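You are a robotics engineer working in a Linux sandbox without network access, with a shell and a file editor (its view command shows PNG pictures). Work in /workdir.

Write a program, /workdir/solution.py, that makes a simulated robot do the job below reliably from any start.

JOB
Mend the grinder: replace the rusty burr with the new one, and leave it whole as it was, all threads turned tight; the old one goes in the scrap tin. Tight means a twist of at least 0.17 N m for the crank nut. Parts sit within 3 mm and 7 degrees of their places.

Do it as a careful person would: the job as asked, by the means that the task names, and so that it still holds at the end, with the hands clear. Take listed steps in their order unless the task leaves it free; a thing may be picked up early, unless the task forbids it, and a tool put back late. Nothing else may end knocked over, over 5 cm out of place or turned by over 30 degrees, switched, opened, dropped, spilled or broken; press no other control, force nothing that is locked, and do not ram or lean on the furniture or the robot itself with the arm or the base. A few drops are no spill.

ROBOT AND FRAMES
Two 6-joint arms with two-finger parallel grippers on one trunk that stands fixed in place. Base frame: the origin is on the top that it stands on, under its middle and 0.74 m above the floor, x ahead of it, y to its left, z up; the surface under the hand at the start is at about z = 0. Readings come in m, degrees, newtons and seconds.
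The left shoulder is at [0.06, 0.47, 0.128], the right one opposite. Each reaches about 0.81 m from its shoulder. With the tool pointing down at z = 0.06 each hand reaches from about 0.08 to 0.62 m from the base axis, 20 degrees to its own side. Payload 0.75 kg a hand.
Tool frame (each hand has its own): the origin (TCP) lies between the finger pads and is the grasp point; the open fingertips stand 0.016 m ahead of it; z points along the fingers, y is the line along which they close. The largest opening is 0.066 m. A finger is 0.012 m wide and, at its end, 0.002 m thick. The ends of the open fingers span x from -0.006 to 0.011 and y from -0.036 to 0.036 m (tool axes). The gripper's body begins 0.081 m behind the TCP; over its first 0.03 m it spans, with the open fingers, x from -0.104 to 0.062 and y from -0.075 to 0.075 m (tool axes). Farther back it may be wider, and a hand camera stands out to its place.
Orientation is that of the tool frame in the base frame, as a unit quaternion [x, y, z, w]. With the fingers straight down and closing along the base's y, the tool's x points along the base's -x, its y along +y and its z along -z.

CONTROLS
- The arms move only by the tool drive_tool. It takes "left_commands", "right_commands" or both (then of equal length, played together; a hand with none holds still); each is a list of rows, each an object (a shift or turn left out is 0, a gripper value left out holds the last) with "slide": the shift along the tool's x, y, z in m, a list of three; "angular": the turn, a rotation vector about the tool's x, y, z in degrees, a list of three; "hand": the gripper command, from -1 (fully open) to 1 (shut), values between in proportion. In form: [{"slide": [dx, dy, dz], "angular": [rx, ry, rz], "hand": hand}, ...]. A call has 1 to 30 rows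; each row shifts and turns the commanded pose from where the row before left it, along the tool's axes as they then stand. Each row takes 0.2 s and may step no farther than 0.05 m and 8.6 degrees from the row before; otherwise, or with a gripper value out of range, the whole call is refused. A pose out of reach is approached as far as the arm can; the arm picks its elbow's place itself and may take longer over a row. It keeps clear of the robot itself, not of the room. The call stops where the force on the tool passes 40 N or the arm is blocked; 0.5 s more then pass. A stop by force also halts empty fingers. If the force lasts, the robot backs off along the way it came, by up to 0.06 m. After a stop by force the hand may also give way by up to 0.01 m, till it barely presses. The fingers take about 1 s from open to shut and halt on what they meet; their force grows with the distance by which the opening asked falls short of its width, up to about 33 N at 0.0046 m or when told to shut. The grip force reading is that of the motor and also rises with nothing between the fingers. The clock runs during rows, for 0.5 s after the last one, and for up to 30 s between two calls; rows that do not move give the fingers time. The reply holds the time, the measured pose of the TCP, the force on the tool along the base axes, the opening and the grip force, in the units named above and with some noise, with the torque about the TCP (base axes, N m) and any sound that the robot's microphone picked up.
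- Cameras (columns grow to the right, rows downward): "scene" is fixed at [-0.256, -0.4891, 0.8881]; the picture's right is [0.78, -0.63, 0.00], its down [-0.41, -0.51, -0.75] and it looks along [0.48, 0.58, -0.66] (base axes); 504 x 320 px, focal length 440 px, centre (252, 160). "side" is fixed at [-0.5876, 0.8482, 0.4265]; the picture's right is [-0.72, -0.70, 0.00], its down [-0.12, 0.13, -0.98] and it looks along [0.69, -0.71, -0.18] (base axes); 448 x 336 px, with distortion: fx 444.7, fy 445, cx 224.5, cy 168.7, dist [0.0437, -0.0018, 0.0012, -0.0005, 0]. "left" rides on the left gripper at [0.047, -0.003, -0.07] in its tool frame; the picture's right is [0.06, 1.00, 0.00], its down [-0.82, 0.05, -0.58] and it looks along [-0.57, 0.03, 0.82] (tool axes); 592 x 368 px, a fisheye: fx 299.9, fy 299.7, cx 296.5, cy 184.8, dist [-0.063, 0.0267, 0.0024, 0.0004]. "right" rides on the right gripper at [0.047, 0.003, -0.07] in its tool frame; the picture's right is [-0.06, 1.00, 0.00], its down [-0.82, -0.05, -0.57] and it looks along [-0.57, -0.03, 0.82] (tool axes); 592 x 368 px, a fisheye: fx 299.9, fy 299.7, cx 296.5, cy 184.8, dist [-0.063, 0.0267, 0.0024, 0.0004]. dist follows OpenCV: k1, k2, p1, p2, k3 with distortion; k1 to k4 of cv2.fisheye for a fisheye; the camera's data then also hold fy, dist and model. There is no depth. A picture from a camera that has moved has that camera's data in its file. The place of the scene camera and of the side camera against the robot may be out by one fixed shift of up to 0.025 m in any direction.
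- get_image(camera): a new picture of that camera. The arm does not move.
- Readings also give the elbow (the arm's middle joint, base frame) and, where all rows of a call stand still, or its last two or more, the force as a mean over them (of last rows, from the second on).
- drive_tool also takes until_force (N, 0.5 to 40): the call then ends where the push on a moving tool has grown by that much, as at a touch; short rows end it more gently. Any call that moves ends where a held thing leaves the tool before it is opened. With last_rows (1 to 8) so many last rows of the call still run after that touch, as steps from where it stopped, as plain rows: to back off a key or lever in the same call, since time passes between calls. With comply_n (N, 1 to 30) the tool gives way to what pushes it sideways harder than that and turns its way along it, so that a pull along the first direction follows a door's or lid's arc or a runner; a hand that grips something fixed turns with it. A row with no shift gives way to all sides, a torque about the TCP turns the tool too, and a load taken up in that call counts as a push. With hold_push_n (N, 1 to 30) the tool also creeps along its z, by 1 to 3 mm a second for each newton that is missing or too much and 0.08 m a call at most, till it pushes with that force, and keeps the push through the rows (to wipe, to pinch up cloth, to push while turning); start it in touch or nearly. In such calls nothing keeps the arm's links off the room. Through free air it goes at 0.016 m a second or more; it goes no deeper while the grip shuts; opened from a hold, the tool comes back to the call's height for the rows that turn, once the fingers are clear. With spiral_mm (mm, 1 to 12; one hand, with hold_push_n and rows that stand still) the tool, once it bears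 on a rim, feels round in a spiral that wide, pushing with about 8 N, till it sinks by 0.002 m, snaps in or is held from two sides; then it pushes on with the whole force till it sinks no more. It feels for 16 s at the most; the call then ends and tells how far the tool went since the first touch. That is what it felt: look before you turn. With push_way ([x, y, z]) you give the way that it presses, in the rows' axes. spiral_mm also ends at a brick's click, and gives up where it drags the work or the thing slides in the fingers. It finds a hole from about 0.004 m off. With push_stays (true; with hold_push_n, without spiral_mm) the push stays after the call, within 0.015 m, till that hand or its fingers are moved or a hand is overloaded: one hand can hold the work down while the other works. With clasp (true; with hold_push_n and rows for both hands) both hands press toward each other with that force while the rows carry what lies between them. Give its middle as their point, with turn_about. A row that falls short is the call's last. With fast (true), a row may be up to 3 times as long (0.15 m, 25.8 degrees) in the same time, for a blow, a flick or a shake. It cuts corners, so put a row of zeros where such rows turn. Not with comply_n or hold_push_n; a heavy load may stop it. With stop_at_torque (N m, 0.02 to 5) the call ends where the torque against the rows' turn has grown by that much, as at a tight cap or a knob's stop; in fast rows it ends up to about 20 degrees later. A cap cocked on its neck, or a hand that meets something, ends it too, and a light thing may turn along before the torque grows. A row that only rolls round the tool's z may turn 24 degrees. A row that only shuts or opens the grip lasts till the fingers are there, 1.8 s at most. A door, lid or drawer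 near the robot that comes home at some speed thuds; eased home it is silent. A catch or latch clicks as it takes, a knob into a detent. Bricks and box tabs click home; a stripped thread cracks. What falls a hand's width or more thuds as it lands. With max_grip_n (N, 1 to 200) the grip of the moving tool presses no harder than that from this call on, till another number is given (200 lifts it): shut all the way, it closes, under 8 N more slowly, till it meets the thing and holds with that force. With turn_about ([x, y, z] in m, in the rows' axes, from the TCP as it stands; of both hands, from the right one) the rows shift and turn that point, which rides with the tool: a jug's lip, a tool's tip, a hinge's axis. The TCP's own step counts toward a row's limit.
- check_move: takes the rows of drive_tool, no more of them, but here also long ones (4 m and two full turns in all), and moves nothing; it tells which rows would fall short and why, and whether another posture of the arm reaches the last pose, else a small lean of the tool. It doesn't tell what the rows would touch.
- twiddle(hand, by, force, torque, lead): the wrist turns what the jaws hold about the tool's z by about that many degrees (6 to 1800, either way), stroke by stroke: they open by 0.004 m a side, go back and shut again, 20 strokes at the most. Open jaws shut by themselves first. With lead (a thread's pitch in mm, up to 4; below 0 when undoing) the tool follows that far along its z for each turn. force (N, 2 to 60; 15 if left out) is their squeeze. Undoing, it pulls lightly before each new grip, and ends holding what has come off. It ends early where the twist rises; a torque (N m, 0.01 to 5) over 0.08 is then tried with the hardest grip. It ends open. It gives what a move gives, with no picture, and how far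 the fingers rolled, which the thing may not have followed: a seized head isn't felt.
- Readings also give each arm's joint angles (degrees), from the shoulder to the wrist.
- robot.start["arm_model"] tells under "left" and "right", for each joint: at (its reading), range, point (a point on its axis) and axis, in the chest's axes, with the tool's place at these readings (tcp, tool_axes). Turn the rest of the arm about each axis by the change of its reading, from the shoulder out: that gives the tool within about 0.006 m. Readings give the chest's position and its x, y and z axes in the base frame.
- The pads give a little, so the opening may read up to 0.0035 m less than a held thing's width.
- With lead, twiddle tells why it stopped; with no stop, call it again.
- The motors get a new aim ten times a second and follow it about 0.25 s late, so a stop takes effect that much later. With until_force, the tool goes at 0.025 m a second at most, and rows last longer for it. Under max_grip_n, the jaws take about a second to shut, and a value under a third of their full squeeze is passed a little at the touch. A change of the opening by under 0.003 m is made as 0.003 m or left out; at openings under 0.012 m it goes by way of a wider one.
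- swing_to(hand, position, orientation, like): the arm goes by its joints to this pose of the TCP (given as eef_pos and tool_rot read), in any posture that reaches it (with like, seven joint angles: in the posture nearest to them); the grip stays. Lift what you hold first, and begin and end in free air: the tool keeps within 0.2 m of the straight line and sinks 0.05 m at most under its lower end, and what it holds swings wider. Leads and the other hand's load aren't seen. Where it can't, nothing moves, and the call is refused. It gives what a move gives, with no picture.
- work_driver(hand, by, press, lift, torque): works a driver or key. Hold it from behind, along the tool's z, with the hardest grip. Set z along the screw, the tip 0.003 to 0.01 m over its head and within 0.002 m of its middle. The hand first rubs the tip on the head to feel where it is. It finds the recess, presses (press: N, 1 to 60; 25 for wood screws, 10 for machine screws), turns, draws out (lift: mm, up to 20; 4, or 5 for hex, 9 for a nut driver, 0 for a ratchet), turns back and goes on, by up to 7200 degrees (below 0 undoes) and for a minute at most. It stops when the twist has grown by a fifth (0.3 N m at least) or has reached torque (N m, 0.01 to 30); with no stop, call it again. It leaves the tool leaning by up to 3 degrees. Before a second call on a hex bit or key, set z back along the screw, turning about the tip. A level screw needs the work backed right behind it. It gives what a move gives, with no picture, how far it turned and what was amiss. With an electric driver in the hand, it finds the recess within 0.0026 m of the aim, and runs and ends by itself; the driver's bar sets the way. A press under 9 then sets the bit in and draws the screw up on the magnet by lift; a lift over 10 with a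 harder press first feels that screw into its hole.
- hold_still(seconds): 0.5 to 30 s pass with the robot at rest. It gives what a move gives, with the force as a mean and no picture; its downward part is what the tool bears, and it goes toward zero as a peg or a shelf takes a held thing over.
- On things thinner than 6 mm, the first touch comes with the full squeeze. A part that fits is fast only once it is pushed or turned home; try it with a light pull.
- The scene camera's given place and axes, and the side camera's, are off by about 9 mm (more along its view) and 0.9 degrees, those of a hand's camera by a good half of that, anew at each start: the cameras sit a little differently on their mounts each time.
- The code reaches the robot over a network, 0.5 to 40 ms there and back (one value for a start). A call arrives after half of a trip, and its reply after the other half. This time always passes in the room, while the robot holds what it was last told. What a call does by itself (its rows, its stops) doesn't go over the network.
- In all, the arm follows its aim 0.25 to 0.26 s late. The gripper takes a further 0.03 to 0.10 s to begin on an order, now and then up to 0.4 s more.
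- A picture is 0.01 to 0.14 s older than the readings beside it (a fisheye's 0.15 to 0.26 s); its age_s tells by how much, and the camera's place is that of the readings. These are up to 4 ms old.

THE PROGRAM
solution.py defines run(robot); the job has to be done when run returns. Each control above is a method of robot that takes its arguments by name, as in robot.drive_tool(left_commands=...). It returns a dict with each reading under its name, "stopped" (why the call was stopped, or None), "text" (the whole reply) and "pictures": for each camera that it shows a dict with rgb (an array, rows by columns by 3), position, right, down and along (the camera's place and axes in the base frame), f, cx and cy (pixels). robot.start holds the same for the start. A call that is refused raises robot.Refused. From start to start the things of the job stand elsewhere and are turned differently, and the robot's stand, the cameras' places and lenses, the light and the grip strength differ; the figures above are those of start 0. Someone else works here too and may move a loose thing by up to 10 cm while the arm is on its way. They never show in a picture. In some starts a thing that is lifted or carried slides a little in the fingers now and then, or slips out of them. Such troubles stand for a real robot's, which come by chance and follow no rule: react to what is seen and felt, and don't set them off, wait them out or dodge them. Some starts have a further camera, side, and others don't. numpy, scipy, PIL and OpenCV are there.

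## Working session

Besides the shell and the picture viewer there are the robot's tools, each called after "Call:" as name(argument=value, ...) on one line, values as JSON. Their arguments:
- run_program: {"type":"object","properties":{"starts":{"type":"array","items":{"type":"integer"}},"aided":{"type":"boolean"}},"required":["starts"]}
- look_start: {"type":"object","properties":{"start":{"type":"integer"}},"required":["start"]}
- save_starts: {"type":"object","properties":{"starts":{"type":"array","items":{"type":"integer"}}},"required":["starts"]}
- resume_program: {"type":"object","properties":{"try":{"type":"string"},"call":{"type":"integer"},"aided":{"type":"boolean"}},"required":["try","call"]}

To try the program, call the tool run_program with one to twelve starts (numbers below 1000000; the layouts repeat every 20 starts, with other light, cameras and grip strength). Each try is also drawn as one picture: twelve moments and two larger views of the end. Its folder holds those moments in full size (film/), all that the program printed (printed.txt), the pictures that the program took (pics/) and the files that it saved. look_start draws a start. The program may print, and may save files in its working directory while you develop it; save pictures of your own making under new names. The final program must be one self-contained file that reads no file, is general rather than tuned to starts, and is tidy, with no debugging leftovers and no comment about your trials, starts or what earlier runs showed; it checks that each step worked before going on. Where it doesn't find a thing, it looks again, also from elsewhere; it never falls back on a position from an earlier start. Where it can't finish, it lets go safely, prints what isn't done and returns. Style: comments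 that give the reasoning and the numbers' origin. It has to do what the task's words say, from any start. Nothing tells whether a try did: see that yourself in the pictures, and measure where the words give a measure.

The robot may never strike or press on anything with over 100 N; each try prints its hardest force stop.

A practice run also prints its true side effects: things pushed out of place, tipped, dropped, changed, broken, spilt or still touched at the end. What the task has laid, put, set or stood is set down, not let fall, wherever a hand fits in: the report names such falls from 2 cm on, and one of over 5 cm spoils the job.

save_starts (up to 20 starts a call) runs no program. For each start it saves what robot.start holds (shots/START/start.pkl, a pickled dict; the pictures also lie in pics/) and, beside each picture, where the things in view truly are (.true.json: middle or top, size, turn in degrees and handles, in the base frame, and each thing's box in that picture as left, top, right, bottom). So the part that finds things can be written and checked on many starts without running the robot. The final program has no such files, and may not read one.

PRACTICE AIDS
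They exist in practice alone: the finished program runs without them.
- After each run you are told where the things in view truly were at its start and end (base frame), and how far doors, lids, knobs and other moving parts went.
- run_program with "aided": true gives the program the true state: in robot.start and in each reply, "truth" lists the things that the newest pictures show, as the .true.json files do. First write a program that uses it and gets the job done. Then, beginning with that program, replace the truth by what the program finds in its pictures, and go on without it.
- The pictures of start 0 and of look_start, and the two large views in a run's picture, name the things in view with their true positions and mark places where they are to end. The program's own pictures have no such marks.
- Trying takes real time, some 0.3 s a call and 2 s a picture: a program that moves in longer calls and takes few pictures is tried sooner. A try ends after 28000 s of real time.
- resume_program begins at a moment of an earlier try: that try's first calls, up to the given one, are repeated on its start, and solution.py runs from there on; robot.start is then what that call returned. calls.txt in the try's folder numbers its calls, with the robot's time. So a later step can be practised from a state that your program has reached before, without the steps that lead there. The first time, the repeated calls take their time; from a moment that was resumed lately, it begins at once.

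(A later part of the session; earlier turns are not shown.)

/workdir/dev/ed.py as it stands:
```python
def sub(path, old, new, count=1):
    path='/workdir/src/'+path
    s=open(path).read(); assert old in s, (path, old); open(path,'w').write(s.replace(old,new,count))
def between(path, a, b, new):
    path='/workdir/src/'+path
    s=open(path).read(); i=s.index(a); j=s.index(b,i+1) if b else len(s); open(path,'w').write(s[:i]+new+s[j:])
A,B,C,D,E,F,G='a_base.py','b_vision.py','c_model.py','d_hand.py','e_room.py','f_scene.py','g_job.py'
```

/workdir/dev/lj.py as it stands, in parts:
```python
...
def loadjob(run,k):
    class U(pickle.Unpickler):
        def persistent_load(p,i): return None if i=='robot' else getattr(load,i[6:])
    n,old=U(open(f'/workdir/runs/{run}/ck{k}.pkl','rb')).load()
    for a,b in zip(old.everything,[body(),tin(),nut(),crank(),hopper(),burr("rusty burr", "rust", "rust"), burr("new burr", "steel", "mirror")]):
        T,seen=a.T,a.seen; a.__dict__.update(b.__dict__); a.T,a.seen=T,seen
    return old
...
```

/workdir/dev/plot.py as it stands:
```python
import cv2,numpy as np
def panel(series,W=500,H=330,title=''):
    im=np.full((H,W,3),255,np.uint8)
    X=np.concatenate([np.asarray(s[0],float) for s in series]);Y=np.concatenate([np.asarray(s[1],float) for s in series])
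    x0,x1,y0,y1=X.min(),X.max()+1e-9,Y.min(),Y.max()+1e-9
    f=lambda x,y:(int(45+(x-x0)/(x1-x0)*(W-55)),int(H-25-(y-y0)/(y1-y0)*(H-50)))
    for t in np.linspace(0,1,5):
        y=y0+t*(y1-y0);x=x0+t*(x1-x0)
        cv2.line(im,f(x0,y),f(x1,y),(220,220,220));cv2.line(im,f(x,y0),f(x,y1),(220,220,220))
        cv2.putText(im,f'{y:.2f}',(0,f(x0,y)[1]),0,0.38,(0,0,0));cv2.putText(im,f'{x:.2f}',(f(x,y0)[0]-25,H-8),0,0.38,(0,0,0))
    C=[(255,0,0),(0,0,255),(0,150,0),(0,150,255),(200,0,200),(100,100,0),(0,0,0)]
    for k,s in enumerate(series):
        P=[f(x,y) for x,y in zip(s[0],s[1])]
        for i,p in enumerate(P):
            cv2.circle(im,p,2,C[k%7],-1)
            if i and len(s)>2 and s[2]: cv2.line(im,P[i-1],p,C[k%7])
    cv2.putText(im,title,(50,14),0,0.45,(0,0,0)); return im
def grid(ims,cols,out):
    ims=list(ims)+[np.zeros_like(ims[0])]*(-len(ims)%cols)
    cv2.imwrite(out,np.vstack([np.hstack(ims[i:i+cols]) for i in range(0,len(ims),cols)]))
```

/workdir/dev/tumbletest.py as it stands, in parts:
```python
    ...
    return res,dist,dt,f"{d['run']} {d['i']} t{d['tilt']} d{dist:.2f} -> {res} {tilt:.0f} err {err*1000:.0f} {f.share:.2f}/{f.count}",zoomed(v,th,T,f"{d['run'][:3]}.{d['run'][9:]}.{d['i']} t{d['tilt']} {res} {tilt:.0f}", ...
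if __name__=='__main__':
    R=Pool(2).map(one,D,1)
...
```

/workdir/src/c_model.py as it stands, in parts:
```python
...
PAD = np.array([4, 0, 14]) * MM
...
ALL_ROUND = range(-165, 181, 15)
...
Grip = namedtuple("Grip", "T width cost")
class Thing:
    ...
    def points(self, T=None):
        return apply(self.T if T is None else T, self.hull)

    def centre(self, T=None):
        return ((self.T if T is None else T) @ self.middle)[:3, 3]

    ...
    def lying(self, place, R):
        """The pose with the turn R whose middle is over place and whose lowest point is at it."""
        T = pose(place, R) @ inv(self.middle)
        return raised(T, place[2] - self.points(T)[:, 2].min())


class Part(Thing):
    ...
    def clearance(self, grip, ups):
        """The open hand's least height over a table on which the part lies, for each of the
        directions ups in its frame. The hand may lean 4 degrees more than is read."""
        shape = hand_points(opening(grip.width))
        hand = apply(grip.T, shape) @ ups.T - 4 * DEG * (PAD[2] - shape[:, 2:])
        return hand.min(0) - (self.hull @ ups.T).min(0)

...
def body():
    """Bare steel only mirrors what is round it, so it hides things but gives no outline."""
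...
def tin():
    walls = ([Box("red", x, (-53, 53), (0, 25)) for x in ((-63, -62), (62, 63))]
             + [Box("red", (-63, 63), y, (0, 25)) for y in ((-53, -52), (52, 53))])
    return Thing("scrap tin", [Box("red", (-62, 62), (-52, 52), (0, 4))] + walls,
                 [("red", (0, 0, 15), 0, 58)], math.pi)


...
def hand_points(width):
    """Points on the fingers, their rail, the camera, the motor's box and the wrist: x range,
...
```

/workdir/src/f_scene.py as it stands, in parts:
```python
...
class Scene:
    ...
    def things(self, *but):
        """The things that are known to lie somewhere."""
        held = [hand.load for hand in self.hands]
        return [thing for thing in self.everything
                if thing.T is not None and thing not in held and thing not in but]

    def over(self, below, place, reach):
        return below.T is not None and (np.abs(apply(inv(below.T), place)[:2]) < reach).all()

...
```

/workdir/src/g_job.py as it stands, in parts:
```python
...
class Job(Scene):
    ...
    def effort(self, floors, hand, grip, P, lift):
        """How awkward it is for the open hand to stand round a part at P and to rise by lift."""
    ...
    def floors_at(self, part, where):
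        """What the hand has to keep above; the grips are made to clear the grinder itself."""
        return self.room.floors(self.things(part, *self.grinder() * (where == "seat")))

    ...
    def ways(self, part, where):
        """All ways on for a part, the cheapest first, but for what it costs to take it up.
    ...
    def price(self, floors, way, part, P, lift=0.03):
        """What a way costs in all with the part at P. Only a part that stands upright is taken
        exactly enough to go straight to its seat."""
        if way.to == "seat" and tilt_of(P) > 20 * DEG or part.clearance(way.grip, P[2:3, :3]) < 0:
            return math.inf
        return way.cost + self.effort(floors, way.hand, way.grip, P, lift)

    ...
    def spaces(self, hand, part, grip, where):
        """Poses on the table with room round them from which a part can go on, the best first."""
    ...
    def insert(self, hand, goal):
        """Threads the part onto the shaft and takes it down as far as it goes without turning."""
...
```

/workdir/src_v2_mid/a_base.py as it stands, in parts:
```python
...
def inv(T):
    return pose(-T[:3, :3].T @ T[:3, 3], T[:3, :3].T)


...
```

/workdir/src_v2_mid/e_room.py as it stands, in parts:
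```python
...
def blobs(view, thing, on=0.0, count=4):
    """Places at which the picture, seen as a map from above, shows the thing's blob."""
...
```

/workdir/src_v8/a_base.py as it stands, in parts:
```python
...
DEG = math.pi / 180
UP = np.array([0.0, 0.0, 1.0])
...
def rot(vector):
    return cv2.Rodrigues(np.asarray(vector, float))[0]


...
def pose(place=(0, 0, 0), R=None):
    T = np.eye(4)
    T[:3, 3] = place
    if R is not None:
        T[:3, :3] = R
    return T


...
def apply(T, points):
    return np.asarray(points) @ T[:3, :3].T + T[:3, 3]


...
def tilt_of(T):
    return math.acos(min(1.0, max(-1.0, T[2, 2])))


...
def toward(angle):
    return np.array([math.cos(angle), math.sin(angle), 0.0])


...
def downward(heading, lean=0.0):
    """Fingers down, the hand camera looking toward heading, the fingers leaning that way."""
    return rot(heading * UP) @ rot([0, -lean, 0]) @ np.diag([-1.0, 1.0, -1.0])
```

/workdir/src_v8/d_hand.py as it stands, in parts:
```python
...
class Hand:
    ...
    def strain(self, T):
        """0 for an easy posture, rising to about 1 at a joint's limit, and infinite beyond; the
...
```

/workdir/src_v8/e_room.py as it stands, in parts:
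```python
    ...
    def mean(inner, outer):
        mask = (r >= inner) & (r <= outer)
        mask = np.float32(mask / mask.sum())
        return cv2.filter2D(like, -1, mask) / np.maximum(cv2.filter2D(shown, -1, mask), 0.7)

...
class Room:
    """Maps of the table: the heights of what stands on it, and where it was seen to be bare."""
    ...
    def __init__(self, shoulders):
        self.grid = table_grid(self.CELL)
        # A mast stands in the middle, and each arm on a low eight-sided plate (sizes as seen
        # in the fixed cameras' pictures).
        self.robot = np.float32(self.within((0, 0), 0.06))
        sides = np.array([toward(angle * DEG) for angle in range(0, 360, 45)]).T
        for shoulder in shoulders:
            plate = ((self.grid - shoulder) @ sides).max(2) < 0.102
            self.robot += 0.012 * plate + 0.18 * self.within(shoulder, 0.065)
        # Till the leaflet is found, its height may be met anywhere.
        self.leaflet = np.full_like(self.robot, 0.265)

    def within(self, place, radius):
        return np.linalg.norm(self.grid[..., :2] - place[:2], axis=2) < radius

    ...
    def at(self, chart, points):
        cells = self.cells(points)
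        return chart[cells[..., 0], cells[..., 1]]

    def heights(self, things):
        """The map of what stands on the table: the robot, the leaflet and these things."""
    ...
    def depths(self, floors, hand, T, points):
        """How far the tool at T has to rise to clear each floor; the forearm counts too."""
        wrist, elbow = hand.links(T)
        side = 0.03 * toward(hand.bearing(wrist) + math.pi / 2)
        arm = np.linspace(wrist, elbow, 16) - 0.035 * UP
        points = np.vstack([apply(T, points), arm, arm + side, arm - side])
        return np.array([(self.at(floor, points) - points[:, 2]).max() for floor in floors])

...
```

```bash
cd /workdir && cat dev/lj.py dev/load.py | head -50; cat > dev/mast.py <<'E'
import sys,json,numpy as np,cv2
tiles=[]
for s in (0,3,5,8):
  for cam in ('scene','side'):
    try: j=json.load(open(f'shots/{s}/pics/000_{cam}.json'))
    except FileNotFoundError: continue
    im=cv2.imread(f'shots/{s}/pics/000_{cam}.png'); k=2
    im=cv2.resize(im,None,fx=k,fy=k,interpolation=cv2.INTER_CUBIC)
    R=np.array([j['right'],j['down'],j['along']]); p=np.array(j['position'])
    for r,z,c in ((0.06,0,(0,0,255)),(0.03,0.05,(0,255,0)),(0.03,0.2,(0,255,0)),(0.03,0.35,(0,255,0))):
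        a=np.linspace(0,6.283,40); X=(np.c_[r*np.cos(a),r*np.sin(a),0*a+z]-p)@R.T
        px=(X[:,:2]/X[:,2:]*j['f']+[j['cx'],j['cy']])*k
        cv2.polylines(im,[np.int32(px)],True,c,1)
    X=(np.array([0,0,0.15])-p)@R.T; c=(X[:2]/X[2]*j['f']+[j['cx'],j['cy']])*k
    im=cv2.copyMakeBorder(im,300,300,300,300,0); x,y=int(c[0])+300,int(c[1])+300
    tiles.append(im[y-220:y+220,x-220:x+220])
tiles=tiles[:6]
while len(tiles)<6: tiles.append(0*tiles[0])
cv2.imwrite('v/a.png',np.vstack([np.hstack(tiles[:3]),np.hstack(tiles[3:])]))
E
python3 dev/mast.py
```

```text
import sys; sys.path.insert(0,'/workdir/dev')
from load import *
import load
def loadjob(run,k):
    class U(pickle.Unpickler):
        def persistent_load(p,i): return None if i=='robot' else getattr(load,i[6:])
    n,old=U(open(f'/workdir/runs/{run}/ck{k}.pkl','rb')).load()
    for a,b in zip(old.everything,[body(),tin(),nut(),crank(),hopper(),burr("rusty burr", "rust", "rust"), burr("new burr", "steel", "mirror")]):
        T,seen=a.T,a.seen; a.__dict__.update(b.__dict__); a.T,a.seen=T,seen
    return old
def views(run):
    P=pictures(run); cams={}
    for f in stream(f'/workdir/runs/{run}/fits.pkl'): cams[f['pic']]=f['cam']
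    out={}
    for i in cams:
        if i: v=View(P[i][0]); v.T=cams[i]; out[i]=v
    return out
def topmap(v,z,x=(-0.15,0.3),y=(0.25,0.7),cell=0.0006):
    X,Y=np.meshgrid(np.arange(x[1],x[0],-cell),np.arange(y[1],y[0],-cell),indexing='ij')
    px=v.project(apply(inv(v.T),np.dstack([X,Y,0*X+z])))
    im=cv2.remap(np.clip(v.rgb[:,:,::-1]*1.6,0,255).astype(np.uint8),px[...,0].astype(np.float32),px[...,1].astype(np.float32),cv2.INTER_LINEAR)
    return im,(lambda p:(int((y[1]-p[1])/cell),int((x[1]-p[0])/cell)))
import glob,pickle,sys
import numpy as np
np.set_printoptions(suppress=True,precision=2,linewidth=200)
exec(compile(open('/workdir/dev/debug.py').read()+''.join(open(f).read() for f in sorted(glob.glob('/workdir/src/*.py'))),'core','exec'))
from plot import grid
def draw(view,sets,s=2,crop=None,gain=1,text=None):
    im=cv2.resize(np.clip(view.rgb[:,:,::-1]*gain,0,255).astype(np.uint8),None,fx=s,fy=s,interpolation=cv2.INTER_CUBIC)
    for uv,c in sets:
        for u in uv: cv2.circle(im,tuple(np.round(((u+0.5)*s-0.5)*8).astype(int)),8,c,-1,cv2.LINE_AA,3)
    im=im[::-1,::-1]
    if crop: im=im[int(crop[1]*s):int(crop[3]*s),int(crop[0]*s):int(crop[2]*s)]
    im=np.ascontiguousarray(im)
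    if text: cv2.putText(im,text,(3,14),0,0.5,(0,255,255),1)
    return im
def marks(view,edge):
    if len(edge.pixels)==0: return []
    off,sure=find_edges(view,edge,2); g=(sure>0)&(np.abs(off)<1.2)
    return [(edge.pixels[g],(255,255,0)),(edge.pixels[~g],(255,0,255))]
def shots(path,cam=None):
    L=pickle.load(open(path+'/log.pkl','rb')); out=[]; last=L[0][2]
    for n,k,r in L:
        if n=='note' : continue
        if 'left_eef_pos' in r: last=r
        if n=='get_image' and (cam is None or k['camera']==cam): out.append((View(r['pictures'][k['camera']]),last,k['camera'],r.get('truth')))
    return L[0][2],out
def read_pose(r,cam): return pose(r[cam+'_eef_pos'],Rotation.from_quat(r[cam+'_tool_rot']).as_matrix())

def stream(path):
```

View /workdir/v/a.png

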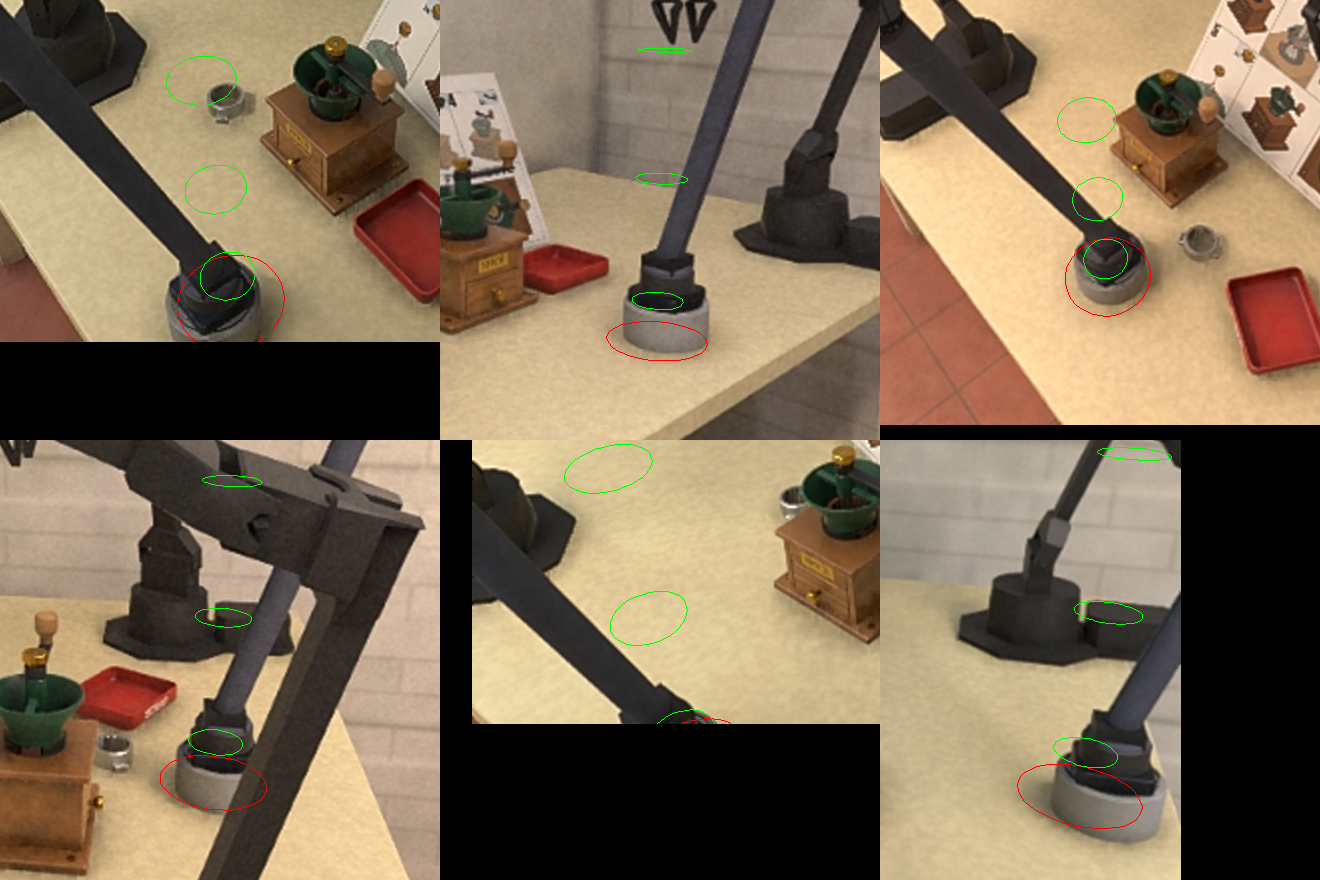

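```bash
cd /workdir && cat > dev/mast.py <<'E'
import sys,json,numpy as np,cv2
tiles=[]
for s in (0,1,2,3,4,6,7,9,10,11,12,13):
  for cam in ('side',):
    try: j=json.load(open(f'shots/{s}/pics/000_{cam}.json'))
    except FileNotFoundError: continue
    im=cv2.imread(f'shots/{s}/pics/000_{cam}.png'); k=2
    im=cv2.resize(im,None,fx=k,fy=k,interpolation=cv2.INTER_CUBIC)
    R=np.array([j['right'],j['down'],j['along']]); p=np.array(j['position'])
    L=lambda z:-0.36*(z-0.1)
    for x,r,z,c in ((0,0.052,0,(0,0,255)),(0,0.052,0.06,(0,0,255)),(0,0.038,0.115,(0,255,255)),(L(.12),0.022,0.12,(0,255,0)),(L(.2),0.022,0.2,(0,255,0)),(L(.35),0.022,0.35,(0,255,0))):
        a=np.linspace(0,6.283,40); X=(np.c_[x+r*np.cos(a),r*np.sin(a),0*a+z]-p)@R.T
        px=(X[:,:2]/X[:,2:]*j['f']+[j['cx'],j['cy']])*k
        cv2.polylines(im,[np.int32(px)],True,c,1)
    X=(np.array([0,0,0.15])-p)@R.T; c=(X[:2]/X[2]*j['f']+[j['cx'],j['cy']])*k
    im=cv2.copyMakeBorder(im,300,300,300,300,0); x,y=int(c[0])+300,int(c[1])+300
    tiles.append(im[y-220:y+220,x-160:x+160])
tiles=tiles[:8]
while len(tiles)<8: tiles.append(0*tiles[0])
cv2.imwrite('v/a.png',np.vstack([np.hstack(tiles[:4]),np.hstack(tiles[4:])]))
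E
python3 dev/mast.py
```

```text
(no output)
```

View /workdir/v/a.png

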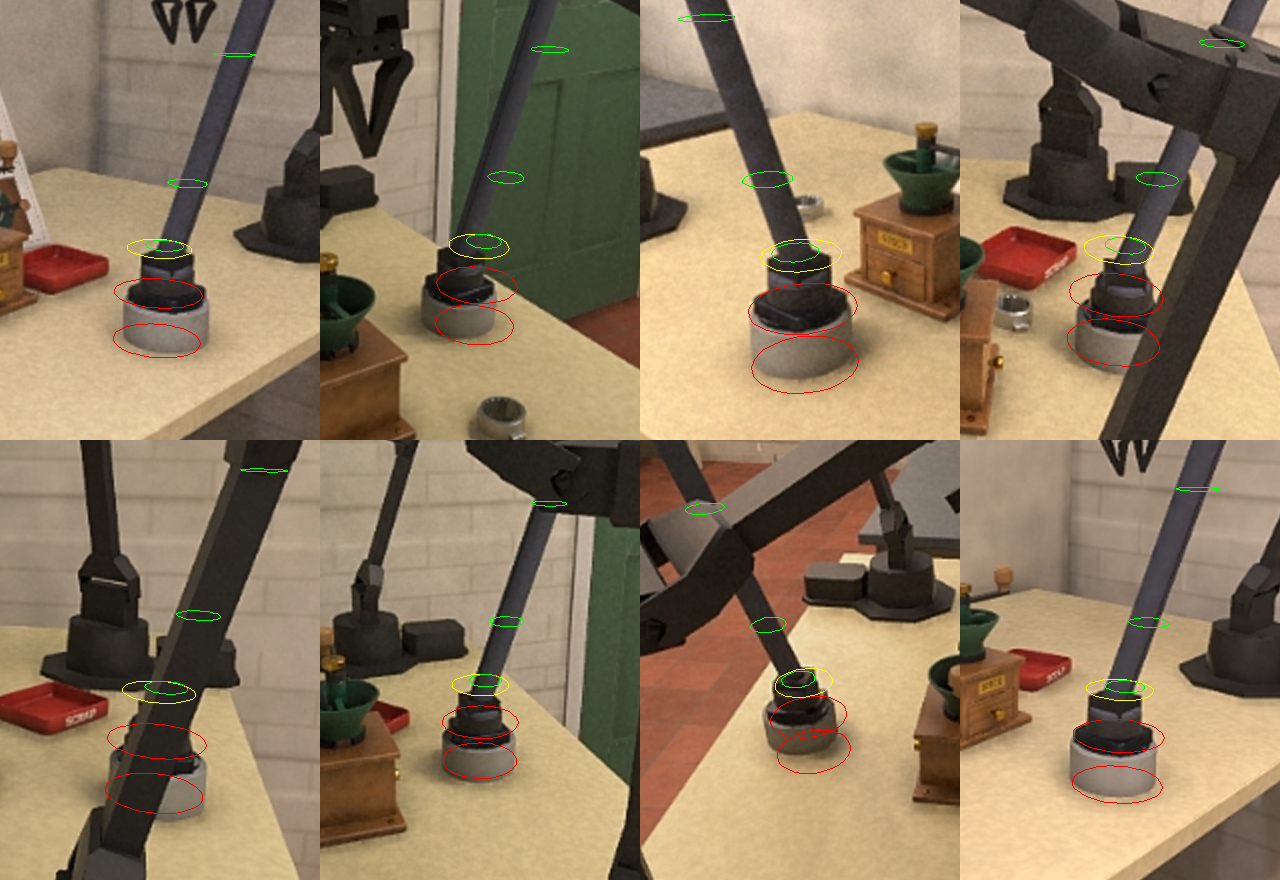

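```bash
cd /workdir && cp -r src src_v9 && python3 - <<'E'
import sys; sys.path.insert(0,'dev')
from ed import *
sub(E,'''        # A mast stands in the middle, and each arm on a low eight-sided plate (sizes as seen
        # in the fixed cameras' pictures).
        self.robot = np.float32(self.within((0, 0), 0.06))
''','''        # In the middle a mast leans back by 20 degrees from a round, stepped foot. Each arm
        # stands on a low eight-sided plate (sizes as seen in the fixed cameras' pictures).
        x, y, _ = np.moveaxis(self.grid, -1, 0)
        mast = (x < 0.03) * (np.abs(y) < 0.028) * (0.1 + (0.03 - x) / math.tan(20 * DEG))
        foot = 0.065 * self.within((0, 0), 0.054) + 0.055 * self.within((0, 0), 0.041)
        self.robot = np.float32(np.maximum(mast, foot))
''')
E
cat > dev/cover.py <<'E'
"""cover.py seed0 n : how often a part that has fallen near the grinder leaves the planner no grip"""
import sys,time; sys.path.insert(0,'/workdir/dev')
from lj import *
import load, os
load.say=lambda *a:None
runs={}
for d in sorted(glob.glob('/workdir/runs/03[0-6]*/ck5.pkl')):
    r=d.split('/')[-2]
    if os.path.exists(d.replace('ck5','ck0')) and os.path.exists(d.replace('ck5','ck8')): runs[int(r.split('start')[1])%20]=r
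def free(job,thing,T):
    h=job.room.heights(job.things(thing))>0.013
    pts=thing.points(T); pts=np.vstack([pts,(pts+pts.mean(0))/2])
    return not job.room.at(h,pts).any() and pts[:,0].min()>-0.03 and not job.over(job.body,thing.centre(T),(0.075,0.09)) and not job.over(job.tin,thing.centre(T),(0.085,0.075))
def case(seed):
    rng=np.random.default_rng(seed); lay=list(runs)[seed%len(runs)]
    k=int(rng.integers(1,9)); job=loadjob(runs[lay],k)
    r=Room([h.shoulder for h in job.hands]); job.room.robot=r.robot
    job.parking=lambda hand,part,grip,where: next((P for _,P in job.spaces(hand,part,grip,where)),None)
    part,where=[(job.nut,'seat'),(job.crank,'seat'),(job.hopper,'seat'),(job.old,'tin'),(job.new,'seat'),(job.hopper,'seat'),(job.crank,'seat'),(job.nut,'seat')][k-1]
    a=job.body.T[:3,3]; b=(job.tin.centre() if k==4 else part.centre() if k>4 else a+0.2*toward(rng.uniform(0,7)))
    for _ in range(200):
        R=rot(rng.uniform(0,7)*UP)@part.rests[rng.integers(len(part.rests))]
        if len(part.rests)>1 and part.period==0: R=R@rot(rng.uniform(0,7)*UP)
        near=a+rng.uniform(0,1)*(b-a)
        T=part.lying(near*(1,1,0)+rng.uniform(0,0.11)*toward(rng.uniform(0,7)),R)
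        if free(job,part,T): part.T=T; break
    else: return None
    part.upset=True
    return job,part,where,k,lay
if __name__=='__main__':
  for seed in range(int(sys.argv[1]),int(sys.argv[2])):
    c=case(seed)
    if not c: continue
    job,part,where,k,lay=c; t=time.time()
    floors=job.floors_at(part,'table')
    n=sum(job.price(floors,w,part,part.T)<math.inf for w in job.ways(part,where))
    rel=apply(inv(job.body.T),part.centre())
    print(seed,'OK  ' if n else 'NONE',n,part.name,'k',k,'lay',lay,'at',part.centre()[:2],'rel',rel[:2],f'tilt {tilt_of(part.T)/DEG:.0f} {time.time()-t:.0f}s',flush=True)
E
(OMP_NUM_THREADS=1 timeout 500 python3 dev/cover.py 0 200 > /tmp/c1.txt 2>&1 &  OMP_NUM_THREADS=1 timeout 500 python3 dev/cover.py 200 400 > /tmp/c2.txt 2>&1; wait); cat /tmp/c1.txt /tmp/c2.txt | awk '{print $2,$4,$5}' | sed 's/ k$//' | sort | uniq -c; grep -h NONE /tmp/c1.txt /tmp/c2.txt | head -70
```

```text
      7 NONE crank
     31 NONE crank nut
      3 NONE hopper
      8 NONE new burr
     15 NONE rusty burr
     77 OK crank
     77 OK crank nut
    103 OK hopper
     43 OK new burr
     35 OK rusty burr
9 NONE 0 rusty burr k 4 lay 2 at [ 0.26 -0.1 ] rel [ 0.07 -0.11] tilt 90 1s
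11 NONE 0 crank k 2 lay 4 at [ 0.14 -0.02] rel [-0.11 -0.02] tilt 0 0s
12 NONE 0 new burr k 5 lay 5 at [0.39 0.05] rel [ 0.1  -0.01] tilt 180 0s
18 NONE 0 crank nut k 8 lay 15 at [ 0.21 -0.02] rel [-0.09 -0.07] tilt 43 0s
30 NONE 0 crank nut k 1 lay 3 at [0.07 0.07] rel [-0.12 -0.04] tilt 43 0s
35 NONE 0 crank nut k 1 lay 10 at [ 0.09 -0.  ] rel [-0.15  0.  ] tilt 43 0s
36 NONE 0 rusty burr k 4 lay 13 at [ 0.34 -0.09] rel [ 0.09 -0.09] tilt 90 1s
46 NONE 0 new burr k 5 lay 19 at [0.34 0.06] rel [0.09 0.06] tilt 180 0s
47 NONE 0 crank nut k 1 lay 0 at [ 0.35 -0.03] rel [ 0.11 -0.13] tilt 90 0s
49 NONE 0 crank nut k 1 lay 2 at [ 0.12 -0.11] rel [-0.07 -0.11] tilt 43 0s
60 NONE 0 crank k 2 lay 6 at [0.31 0.08] rel [0.12 0.03] tilt 132 0s
62 NONE 0 rusty burr k 4 lay 11 at [ 0.38 -0.03] rel [ 0.09 -0.08] tilt 90 1s
63 NONE 0 rusty burr k 4 lay 12 at [0.18 0.02] rel [-0.11  0.02] tilt 90 1s
67 NONE 0 crank k 7 lay 0 at [0.27 0.22] rel [0.03 0.12] tilt 75 0s
92 NONE 0 rusty burr k 4 lay 5 at [0.4  0.05] rel [ 0.11 -0.  ] tilt 90 1s
93 NONE 0 crank nut k 8 lay 8 at [0.37 0.17] rel [0.08 0.07] tilt 0 0s
98 NONE 0 hopper k 3 lay 15 at [0.44 0.02] rel [ 0.14 -0.03] tilt 64 0s
106 NONE 0 new burr k 5 lay 19 at [0.31 0.11] rel [0.06 0.1 ] tilt 90 0s
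107 NONE 0 crank nut k 1 lay 0 at [0.14 0.08] rel [-0.1  -0.02] tilt 90 0s
108 NONE 0 crank nut k 1 lay 1 at [0.15 0.02] rel [-0.09 -0.08] tilt 43 0s
112 NONE 0 crank k 2 lay 5 at [0.42 0.06] rel [0.13 0.  ] tilt 132 0s
123 NONE 0 crank nut k 1 lay 12 at [0.41 0.03] rel [0.12 0.03] tilt 90 0s
147 NONE 0 crank nut k 1 lay 0 at [0.34 0.02] rel [ 0.09 -0.08] tilt 90 0s
148 NONE 0 crank nut k 1 lay 1 at [0.13 0.07] rel [-0.11 -0.03] tilt 90 0s
156 NONE 0 crank nut k 8 lay 13 at [0.15 0.01] rel [-0.09  0.01] tilt 90 0s
160 NONE 0 crank nut k 1 lay 6 at [ 0.1  -0.03] rel [-0.1  -0.08] tilt 90 0s
168 NONE 0 rusty burr k 4 lay 1 at [ 0.19 -0.05] rel [-0.05 -0.15] tilt 90 1s
172 NONE 0 hopper k 3 lay 5 at [0.41 0.07] rel [0.12 0.02] tilt 64 0s
189 NONE 0 rusty burr k 4 lay 2 at [ 0.33 -0.13] rel [ 0.14 -0.13] tilt 90 1s
200 NONE 0 crank nut k 1 lay 6 at [0.29 0.01] rel [ 0.09 -0.04] tilt 180 0s
207 NONE 0 crank nut k 1 lay 0 at [0.14 0.03] rel [-0.11 -0.07] tilt 43 0s
208 NONE 0 crank nut k 8 lay 1 at [0.32 0.13] rel [0.08 0.03] tilt 180 0s
214 NONE 0 crank nut k 1 lay 9 at [0.12 0.03] rel [-0.13  0.04] tilt 180 0s
230 NONE 0 new burr k 5 lay 3 at [ 0.17 -0.03] rel [-0.03 -0.14] tilt 90 0s
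240 NONE 0 crank nut k 8 lay 6 at [0.26 0.16] rel [0.06 0.1 ] tilt 90 0s
250 NONE 0 rusty burr k 4 lay 3 at [ 0.23 -0.01] rel [ 0.04 -0.11] tilt 90 1s
258 NONE 0 new burr k 5 lay 15 at [0.3  0.16] rel [-0.    0.11] tilt 90 0s
270 NONE 0 new burr k 5 lay 3 at [0.15 0.  ] rel [-0.05 -0.1 ] tilt 90 0s
273 NONE 0 crank k 2 lay 8 at [0.39 0.04] rel [ 0.09 -0.06] tilt 162 0s
280 NONE 0 rusty burr k 4 lay 6 at [ 0.09 -0.03] rel [-0.11 -0.09] tilt 90 1s
291 NONE 0 crank nut k 1 lay 4 at [ 0.14 -0.02] rel [-0.11 -0.02] tilt 0 0s
293 NONE 0 crank nut k 1 lay 8 at [0.39 0.13] rel [0.1  0.03] tilt 90 0s
294 NONE 0 crank nut k 1 lay 9 at [ 0.16 -0.1 ] rel [-0.08 -0.09] tilt 43 0s
296 NONE 0 crank nut k 1 lay 13 at [ 0.2 -0.1] rel [-0.04 -0.1 ] tilt 90 0s
298 NONE 0 rusty burr k 4 lay 15 at [ 0.21 -0.14] rel [-0.08 -0.19] tilt 90 1s
299 NONE 0 crank k 7 lay 16 at [0.4 0.1] rel [0.1  0.05] tilt 132 0s
300 NONE 0 crank nut k 1 lay 6 at [ 0.   -0.07] rel [-0.2  -0.12] tilt 90 0s
314 NONE 0 rusty burr k 4 lay 9 at [ 0.35 -0.12] rel [ 0.1  -0.12] tilt 180 1s
322 NONE 0 crank nut k 1 lay 11 at [0.18 0.05] rel [-0.11 -0.  ] tilt 43 0s
327 NONE 0 rusty burr k 4 lay 0 at [ 0.33 -0.06] rel [ 0.09 -0.16] tilt 180 2s
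331 NONE 0 crank nut k 1 lay 4 at [0.16 0.08] rel [-0.09  0.08] tilt 43 0s
332 NONE 0 rusty burr k 4 lay 5 at [ 0.34 -0.05] rel [ 0.05 -0.1 ] tilt 90 1s
333 NONE 0 hopper k 3 lay 8 at [0.38 0.  ] rel [ 0.09 -0.1 ] tilt 64 0s
339 NONE 0 crank nut k 1 lay 16 at [0.41 0.04] rel [ 0.11 -0.01] tilt 180 0s
343 NONE 0 crank nut k 1 lay 12 at [0.41 0.06] rel [0.13 0.06] tilt 0 0s
356 NONE 0 crank nut k 1 lay 13 at [0.11 0.01] rel [-0.14  0.01] tilt 0 0s
359 NONE 0 rusty burr k 4 lay 16 at [ 0.36 -0.12] rel [ 0.07 -0.17] tilt 90 1s
363 NONE 0 crank nut k 1 lay 12 at [ 0.37 -0.04] rel [ 0.08 -0.03] tilt 180 0s
365 NONE 0 crank nut k 1 lay 18 at [0.38 0.04] rel [ 0.08 -0.11] tilt 180 0s
369 NONE 0 crank k 7 lay 2 at [0.13 0.12] rel [-0.06  0.12] tilt 75 0s
372 NONE 0 new burr k 5 lay 5 at [0.39 0.09] rel [0.1  0.04] tilt 90 0s
380 NONE 0 new burr k 5 lay 6 at [0.19 0.16] rel [-0.    0.11] tilt 90 0s
388 NONE 0 rusty burr k 4 lay 1 at [ 0.31 -0.03] rel [ 0.07 -0.13] tilt 90 1s
399 NONE 0 crank nut k 8 lay 16 at [0.42 0.08] rel [0.12 0.03] tilt 90 0s
```

```bash
cd /workdir && cat /tmp/c1.txt /tmp/c2.txt | awk '$2=="NONE"{print $1}' > /tmp/none.txt; cat > dev/cover2.py <<'E'
import sys,time; sys.path.insert(0,'/workdir/dev')
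from cover import *
def grabs(job,part):
    floors=job.floors_at(part,'table'); n=0
    for blob in part.blobs[:1]+[None]:
      for hand in job.hands:
        for h in ALL_ROUND:
            for lean in range(-45,61,15):
                R=downward(h*DEG,lean*DEG)
                pts=part.points()
                c=part.centre() if blob is None else apply(part.T,blob.centre)
                near=pts[np.abs((pts-c)@R[:,0])<0.015]
                if not len(near): continue
                y=(near-c)@R[:,1]; w=np.ptp(y)
                if w>0.058: continue
                c=c+R[:,1]*(y.max()+y.min())/2
                T=pose((c[0],c[1],max(0.005,c[2]-0.004)),R)@pose(-PAD)
                g=Grip(inv(part.T)@T,w,0)
                if part.clearance(g,part.T[2:3,:3])>=-0.002 and job.effort(floors,hand,g,part.T,0.03)<math.inf: n+=1
    return n
def shoves(job,part,where):
    floors=job.floors_at(part,'table'); heights=job.room.heights(job.things(part)); n=0; good=0
    pts=part.points(); c=part.centre()*(1,1,0); shape=hand_points(0.012); ways=job.ways(part,where)
    for a in range(0,360,20):
        d=toward(a*DEG)
        for L in (0.05,0.09):
            if any(job.room.at(heights,pts+s*d).max()>0.013 for s in np.linspace(0.01,L,5)): continue
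            s0=c+d*(((pts-c)@d).min()-0.01)+0.004*UP; ok=False
            for hand,h,lean,side in itertools.product(job.hands,range(0,360,30),(0,25,-25,45),(0,25,-25)):
                R=downward(h*DEG,lean*DEG)@rot([side*DEG,0,0])
                Ts=[pose(s0+s*d,R)@pose(-PAD) for s in (0,L/2+.005,L+0.01)]
                if all(hand.strain(T)<math.inf and job.room.depths(floors,hand,T,shape)[0]<0 for T in Ts): ok=True; break
            if ok:
                n+=1
                P=pose(L*d)@part.T
                if any(job.price(floors,w,part,P)<math.inf for w in ways): good+=1
    return n,good
for seed in [int(l) for l in open('/tmp/none.txt')][int(sys.argv[1])::2]:
    job,part,where,k,lay=case(seed); t=time.time()
    print(seed,part.name,'k',k,'at',part.centre()[:2],'rel',apply(inv(job.body.T),part.centre())[:2],f'tilt {tilt_of(part.T)/DEG:.0f}','grabs',grabs(job,part),'shoves',*shoves(job,part,where),f'{time.time()-t:.0f}s',flush=True)
E
(OMP_NUM_THREADS=1 timeout 560 python3 dev/cover2.py 0 > /tmp/d1.txt 2>&1 &  OMP_NUM_THREADS=1 timeout 560 python3 dev/cover2.py 1 > /tmp/d2.txt 2>&1; wait); cat /tmp/d1.txt /tmp/d2.txt | sort -n
```

```text
9 rusty burr k 4 at [ 0.26 -0.1 ] rel [ 0.07 -0.11] tilt 90 grabs 56 shoves 17 7 2s
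11 crank k 2 at [ 0.14 -0.02] rel [-0.11 -0.02] tilt 0 grabs 0 shoves 1 1 1s
12 new burr k 5 at [0.39 0.05] rel [ 0.1  -0.01] tilt 180 grabs 0 shoves 0 0 0s
18 crank nut k 8 at [ 0.21 -0.02] rel [-0.09 -0.07] tilt 43 grabs 39 shoves 14 11 1s
30 crank nut k 1 at [0.07 0.07] rel [-0.12 -0.04] tilt 43 grabs 0 shoves 0 0 1s
35 crank nut k 1 at [ 0.09 -0.  ] rel [-0.15  0.  ] tilt 43 grabs 0 shoves 0 0 2s
36 rusty burr k 4 at [ 0.34 -0.09] rel [ 0.09 -0.09] tilt 90 grabs 44 shoves 20 1 3s
46 new burr k 5 at [0.34 0.06] rel [0.09 0.06] tilt 180 grabs 2 shoves 9 9 1s
47 crank nut k 1 at [ 0.35 -0.03] rel [ 0.11 -0.13] tilt 90 grabs 0 shoves 0 0 1s
49 crank nut k 1 at [ 0.12 -0.11] rel [-0.07 -0.11] tilt 43 grabs 32 shoves 21 19 2s
60 crank k 2 at [0.31 0.08] rel [0.12 0.03] tilt 132 grabs 0 shoves 0 0 0s
62 rusty burr k 4 at [ 0.38 -0.03] rel [ 0.09 -0.08] tilt 90 grabs 6 shoves 0 0 2s
63 rusty burr k 4 at [0.18 0.02] rel [-0.11  0.02] tilt 90 grabs 44 shoves 12 7 2s
67 crank k 7 at [0.27 0.22] rel [0.03 0.12] tilt 75 grabs 23 shoves 10 8 1s
92 rusty burr k 4 at [0.4  0.05] rel [ 0.11 -0.  ] tilt 90 grabs 0 shoves 0 0 2s
93 crank nut k 8 at [0.37 0.17] rel [0.08 0.07] tilt 0 grabs 0 shoves 0 0 1s
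98 hopper k 3 at [0.44 0.02] rel [ 0.14 -0.03] tilt 64 grabs 0 shoves 1 0 0s
106 new burr k 5 at [0.31 0.11] rel [0.06 0.1 ] tilt 90 grabs 8 shoves 16 11 1s
107 crank nut k 1 at [0.14 0.08] rel [-0.1  -0.02] tilt 90 grabs 13 shoves 9 9 1s
108 crank nut k 1 at [0.15 0.02] rel [-0.09 -0.08] tilt 43 grabs 14 shoves 2 2 2s
112 crank k 2 at [0.42 0.06] rel [0.13 0.  ] tilt 132 grabs 0 shoves 0 0 1s
123 crank nut k 1 at [0.41 0.03] rel [0.12 0.03] tilt 90 grabs 0 shoves 0 0 1s
147 crank nut k 1 at [0.34 0.02] rel [ 0.09 -0.08] tilt 90 grabs 0 shoves 0 0 1s
148 crank nut k 1 at [0.13 0.07] rel [-0.11 -0.03] tilt 90 grabs 6 shoves 0 0 1s
156 crank nut k 8 at [0.15 0.01] rel [-0.09  0.01] tilt 90 grabs 0 shoves 0 0 1s
160 crank nut k 1 at [ 0.1  -0.03] rel [-0.1  -0.08] tilt 90 grabs 1 shoves 0 0 1s
168 rusty burr k 4 at [ 0.19 -0.05] rel [-0.05 -0.15] tilt 90 grabs 162 shoves 30 8 2s
172 hopper k 3 at [0.41 0.07] rel [0.12 0.02] tilt 64 grabs 0 shoves 0 0 0s
189 rusty burr k 4 at [ 0.33 -0.13] rel [ 0.14 -0.13] tilt 90 grabs 98 shoves 31 13 2s
200 crank nut k 1 at [0.29 0.01] rel [ 0.09 -0.04] tilt 180 grabs 0 shoves 0 0 1s
207 crank nut k 1 at [0.14 0.03] rel [-0.11 -0.07] tilt 43 grabs 6 shoves 0 0 1s
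208 crank nut k 8 at [0.32 0.13] rel [0.08 0.03] tilt 180 grabs 0 shoves 0 0 1s
214 crank nut k 1 at [0.12 0.03] rel [-0.13  0.04] tilt 180 grabs 0 shoves 0 0 2s
230 new burr k 5 at [ 0.17 -0.03] rel [-0.03 -0.14] tilt 90 grabs 118 shoves 24 9 1s
240 crank nut k 8 at [0.26 0.16] rel [0.06 0.1 ] tilt 90 grabs 14 shoves 4 2 1s
250 rusty burr k 4 at [ 0.23 -0.01] rel [ 0.04 -0.11] tilt 90 grabs 66 shoves 8 3 2s
258 new burr k 5 at [0.3  0.16] rel [-0.    0.11] tilt 90 grabs 48 shoves 8 3 1s
270 new burr k 5 at [0.15 0.  ] rel [-0.05 -0.1 ] tilt 90 grabs 42 shoves 8 2 1s
273 crank k 2 at [0.39 0.04] rel [ 0.09 -0.06] tilt 162 grabs 0 shoves 0 0 0s
280 rusty burr k 4 at [ 0.09 -0.03] rel [-0.11 -0.09] tilt 90 grabs 0 shoves 0 0 2s
291 crank nut k 1 at [ 0.14 -0.02] rel [-0.11 -0.02] tilt 0 grabs 0 shoves 0 0 1s
293 crank nut k 1 at [0.39 0.13] rel [0.1  0.03] tilt 90 grabs 0 shoves 0 0 1s
294 crank nut k 1 at [ 0.16 -0.1 ] rel [-0.08 -0.09] tilt 43 grabs 36 shoves 18 13 2s
296 crank nut k 1 at [ 0.2 -0.1] rel [-0.04 -0.1 ] tilt 90 grabs 0 shoves 2 0 1s
298 rusty burr k 4 at [ 0.21 -0.14] rel [-0.08 -0.19] tilt 90 grabs 218 shoves 14 0 2s
299 crank k 7 at [0.4 0.1] rel [0.1  0.05] tilt 132 grabs 1 shoves 0 0 1s
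300 crank nut k 1 at [ 0.   -0.07] rel [-0.2  -0.12] tilt 90 grabs 2 shoves 3 1 1s
314 rusty burr k 4 at [ 0.35 -0.12] rel [ 0.1  -0.12] tilt 180 grabs 0 shoves 7 4 2s
322 crank nut k 1 at [0.18 0.05] rel [-0.11 -0.  ] tilt 43 grabs 35 shoves 15 11 1s
327 rusty burr k 4 at [ 0.33 -0.06] rel [ 0.09 -0.16] tilt 180 grabs 0 shoves 5 0 2s
331 crank nut k 1 at [0.16 0.08] rel [-0.09  0.08] tilt 43 grabs 33 shoves 10 3 1s
332 rusty burr k 4 at [ 0.34 -0.05] rel [ 0.05 -0.1 ] tilt 90 grabs 6 shoves 11 0 2s
333 hopper k 3 at [0.38 0.  ] rel [ 0.09 -0.1 ] tilt 64 grabs 0 shoves 0 0 0s
339 crank nut k 1 at [0.41 0.04] rel [ 0.11 -0.01] tilt 180 grabs 0 shoves 0 0 1s
343 crank nut k 1 at [0.41 0.06] rel [0.13 0.06] tilt 0 grabs 0 shoves 0 0 1s
356 crank nut k 1 at [0.11 0.01] rel [-0.14  0.01] tilt 0 grabs 0 shoves 0 0 2s
359 rusty burr k 4 at [ 0.36 -0.12] rel [ 0.07 -0.17] tilt 90 grabs 56 shoves 7 4 2s
363 crank nut k 1 at [ 0.37 -0.04] rel [ 0.08 -0.03] tilt 180 grabs 0 shoves 0 0 1s
365 crank nut k 1 at [0.38 0.04] rel [ 0.08 -0.11] tilt 180 grabs 0 shoves 0 0 1s
369 crank k 7 at [0.13 0.12] rel [-0.06  0.12] tilt 75 grabs 14 shoves 13 11 1s
372 new burr k 5 at [0.39 0.09] rel [0.1  0.04] tilt 90 grabs 8 shoves 3 2 1s
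380 new burr k 5 at [0.19 0.16] rel [-0.    0.11] tilt 90 grabs 28 shoves 8 2 1s
388 rusty burr k 4 at [ 0.31 -0.03] rel [ 0.07 -0.13] tilt 90 grabs 100 shoves 29 8 2s
399 crank nut k 8 at [0.42 0.08] rel [0.12 0.03] tilt 90 grabs 0 shoves 0 0 1s
```

```bash
cd /workdir && for f in runs/0[2-3]*/out.txt; do awk -v f=$(dirname $f | cut -d/ -f2) '/=====/{step=$0; sub(/.*===== /,"",step)} /slipped/{s=1; line=$0; sub(/.*SETBACK /,"",line); next} s&&(/note/||/mounted/||/STOPPED/){x=$0; sub(/^[^]]*\] */,"",x); print f" | "step" | "substr(x,1,110); s=0}' $f; done; ls -d runs/0[2-3]* | wc -l
```

```text
022_start8 | take the hopper off | note hopper at [303.  397.5  26.9] yaw 77.1 tilt 0.0 | truth@169 [303. 400.  31.] yaw 77.0 tilt 0
022_start8 | seat the new burr | note new burr at [200.2 219.3   5.4] yaw -0.8 tilt 0.0 | truth@253 [201. 222.  11.] yaw 179.0 tilt 0
023_start17 |  | note new burr at [237.2 187.7  11.2] yaw 31.3 tilt 0.0 | truth@215 [239. 185.  11.] yaw -3.0 tilt 0
024_start19 | put the crank back | note crank at [144.  208.5  12.4] yaw 22.8 tilt 75.0 | truth@362 [141. 209.  14.] yaw 23.0 tilt 75
024_start8 | take the crank nut off | mounted crank nut [-0.2  -0.16  6.17 -0.76 -1.02  0.  ] 0.84 at [294.9  99.3 194.2] yaw -0.3 tilt 1.3 | truth@
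025_start10 | seat the new burr | note new burr at [192.6 167.4  22.1] yaw -44.6 tilt 90.5 | truth@226 [203. 169.  25.] yaw -22.0 tilt 90
025_start24 | put the crank back | note crank at [ 232.  -379.7   12.4] yaw 158.9 tilt 75.0 | truth@336 [ 228. -379.   14.] yaw 159.0 tilt 75
026_start26 | take the hopper off | note hopper at [285.2 422.6  25.8] yaw 78.9 tilt 0.0 | truth@175 [282. 419.  31.] yaw 79.0 tilt 0
026_start30 | put the rusty burr in the tin | mounted rusty burr [-0.48  0.47 -0.16 -0.05 -0.4   0.72] 0.75 at [237.7  -0.8 107.8] yaw 0.9 tilt 0.4 | truth@
026_start31 | take the crank off | note crank at [ 71.2 119.2  11.9] yaw 6.8 tilt 75.0 | truth@155 [ 74. 120.  14.] yaw 7.0 tilt 75
026_start31 | seat the new burr | note new burr at [204.4 200.4   9.7] yaw -177.6 tilt 0.0 | truth@244 [208. 200.  11.] yaw 2.0 tilt 0
026_start35 | put the rusty burr in the tin | mounted rusty burr [-0.37  0.5   8.69  0.7  -1.12 -0.01] 0.7 at [298.1  51.5 116.7] yaw 0.0 tilt 1.3 | truth@2
030_start31 | take the hopper off | mounted hopper [  0.6   -1.09  -0.82  -1.21  -0.35 -12.31] 0.94 at [293.   50.2 137.2] yaw -12.4 tilt 1.3 | tr
031_start43 | put the rusty burr in the tin | mounted rusty burr [-0.01  0.28 -0.27  0.11 -1.17 -3.46] 0.75 at [193.4 104.8 107.7] yaw -3.2 tilt 1.2 | truth
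031_start44 | take the crank off | note crank at [327.2 208.6  11. ] yaw 36.1 tilt 75.1 | truth@325 [328. 208.  14.] yaw 35.0 tilt 75
033_start44 | take the crank off | note crank at [368.5 185.3  13.3] yaw 10.2 tilt 75.1 | truth@148 [370. 185.  14.] yaw 10.0 tilt 75
033_start53 | put the hopper back | note hopper at [ 407.8 -346.5   35.7] yaw -68.1 tilt 64.1 | truth@389 [ 407. -339.   40.] yaw -73.0 tilt 64
034_start62 | take the hopper off | mounted hopper [-0.22 -0.23  0.08 -0.37 -0.43  0.26] 0.88 at [191.1  -0.2 138.1] yaw 0.2 tilt 0.6 | truth@185 
034_start78 | put the rusty burr in the tin | mounted rusty burr [-0.89 -0.24 -0.8  -1.49  0.27 -0.08] 0.74 at [293.  150.3 107.2] yaw -0.4 tilt 1.5 | truth
035_start85 | put the hopper back | note hopper at [296.5 460.7  38.2] yaw 85.1 tilt 64.1
035_start97 | seat the new burr | mounted new burr [ 0.25  0.78 -1.39  2.28  0.68  0.56] 0.81 at [296.5 -48.2 106.6] yaw 1.3 tilt 2.4
036_start103 | seat the new burr | note new burr at [119.5 -33.6  12.4] yaw 23.0 tilt 0.0
036_start90 | take the crank off | note crank at [  69.3 -240.9   16.1] yaw -29.8 tilt 81.1
036_start90 | put the rusty burr in the tin | mounted rusty burr [-0.54  0.55  0.03 -0.14 -1.22 -0.91] 0.8 at [234.9  -0.2 108. ] yaw -0.5 tilt 1.2
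036_start90 | seat the new burr | note new burr at [232.6 152.1  11.1] yaw 133.2 tilt 0.0
037_start90 | put the crank back | note crank at [  73.1 -223.7   18.5] yaw 111.4 tilt 0.0 | truth@505 [  81. -222.   20.] yaw 111.0 tilt 0
038_start103 | seat the new burr | note new burr at [84.3  1.4  9.5] yaw 90.0 tilt 180.0 | truth@262 [83. -3. 11.] yaw 268.0 tilt 180
118
```

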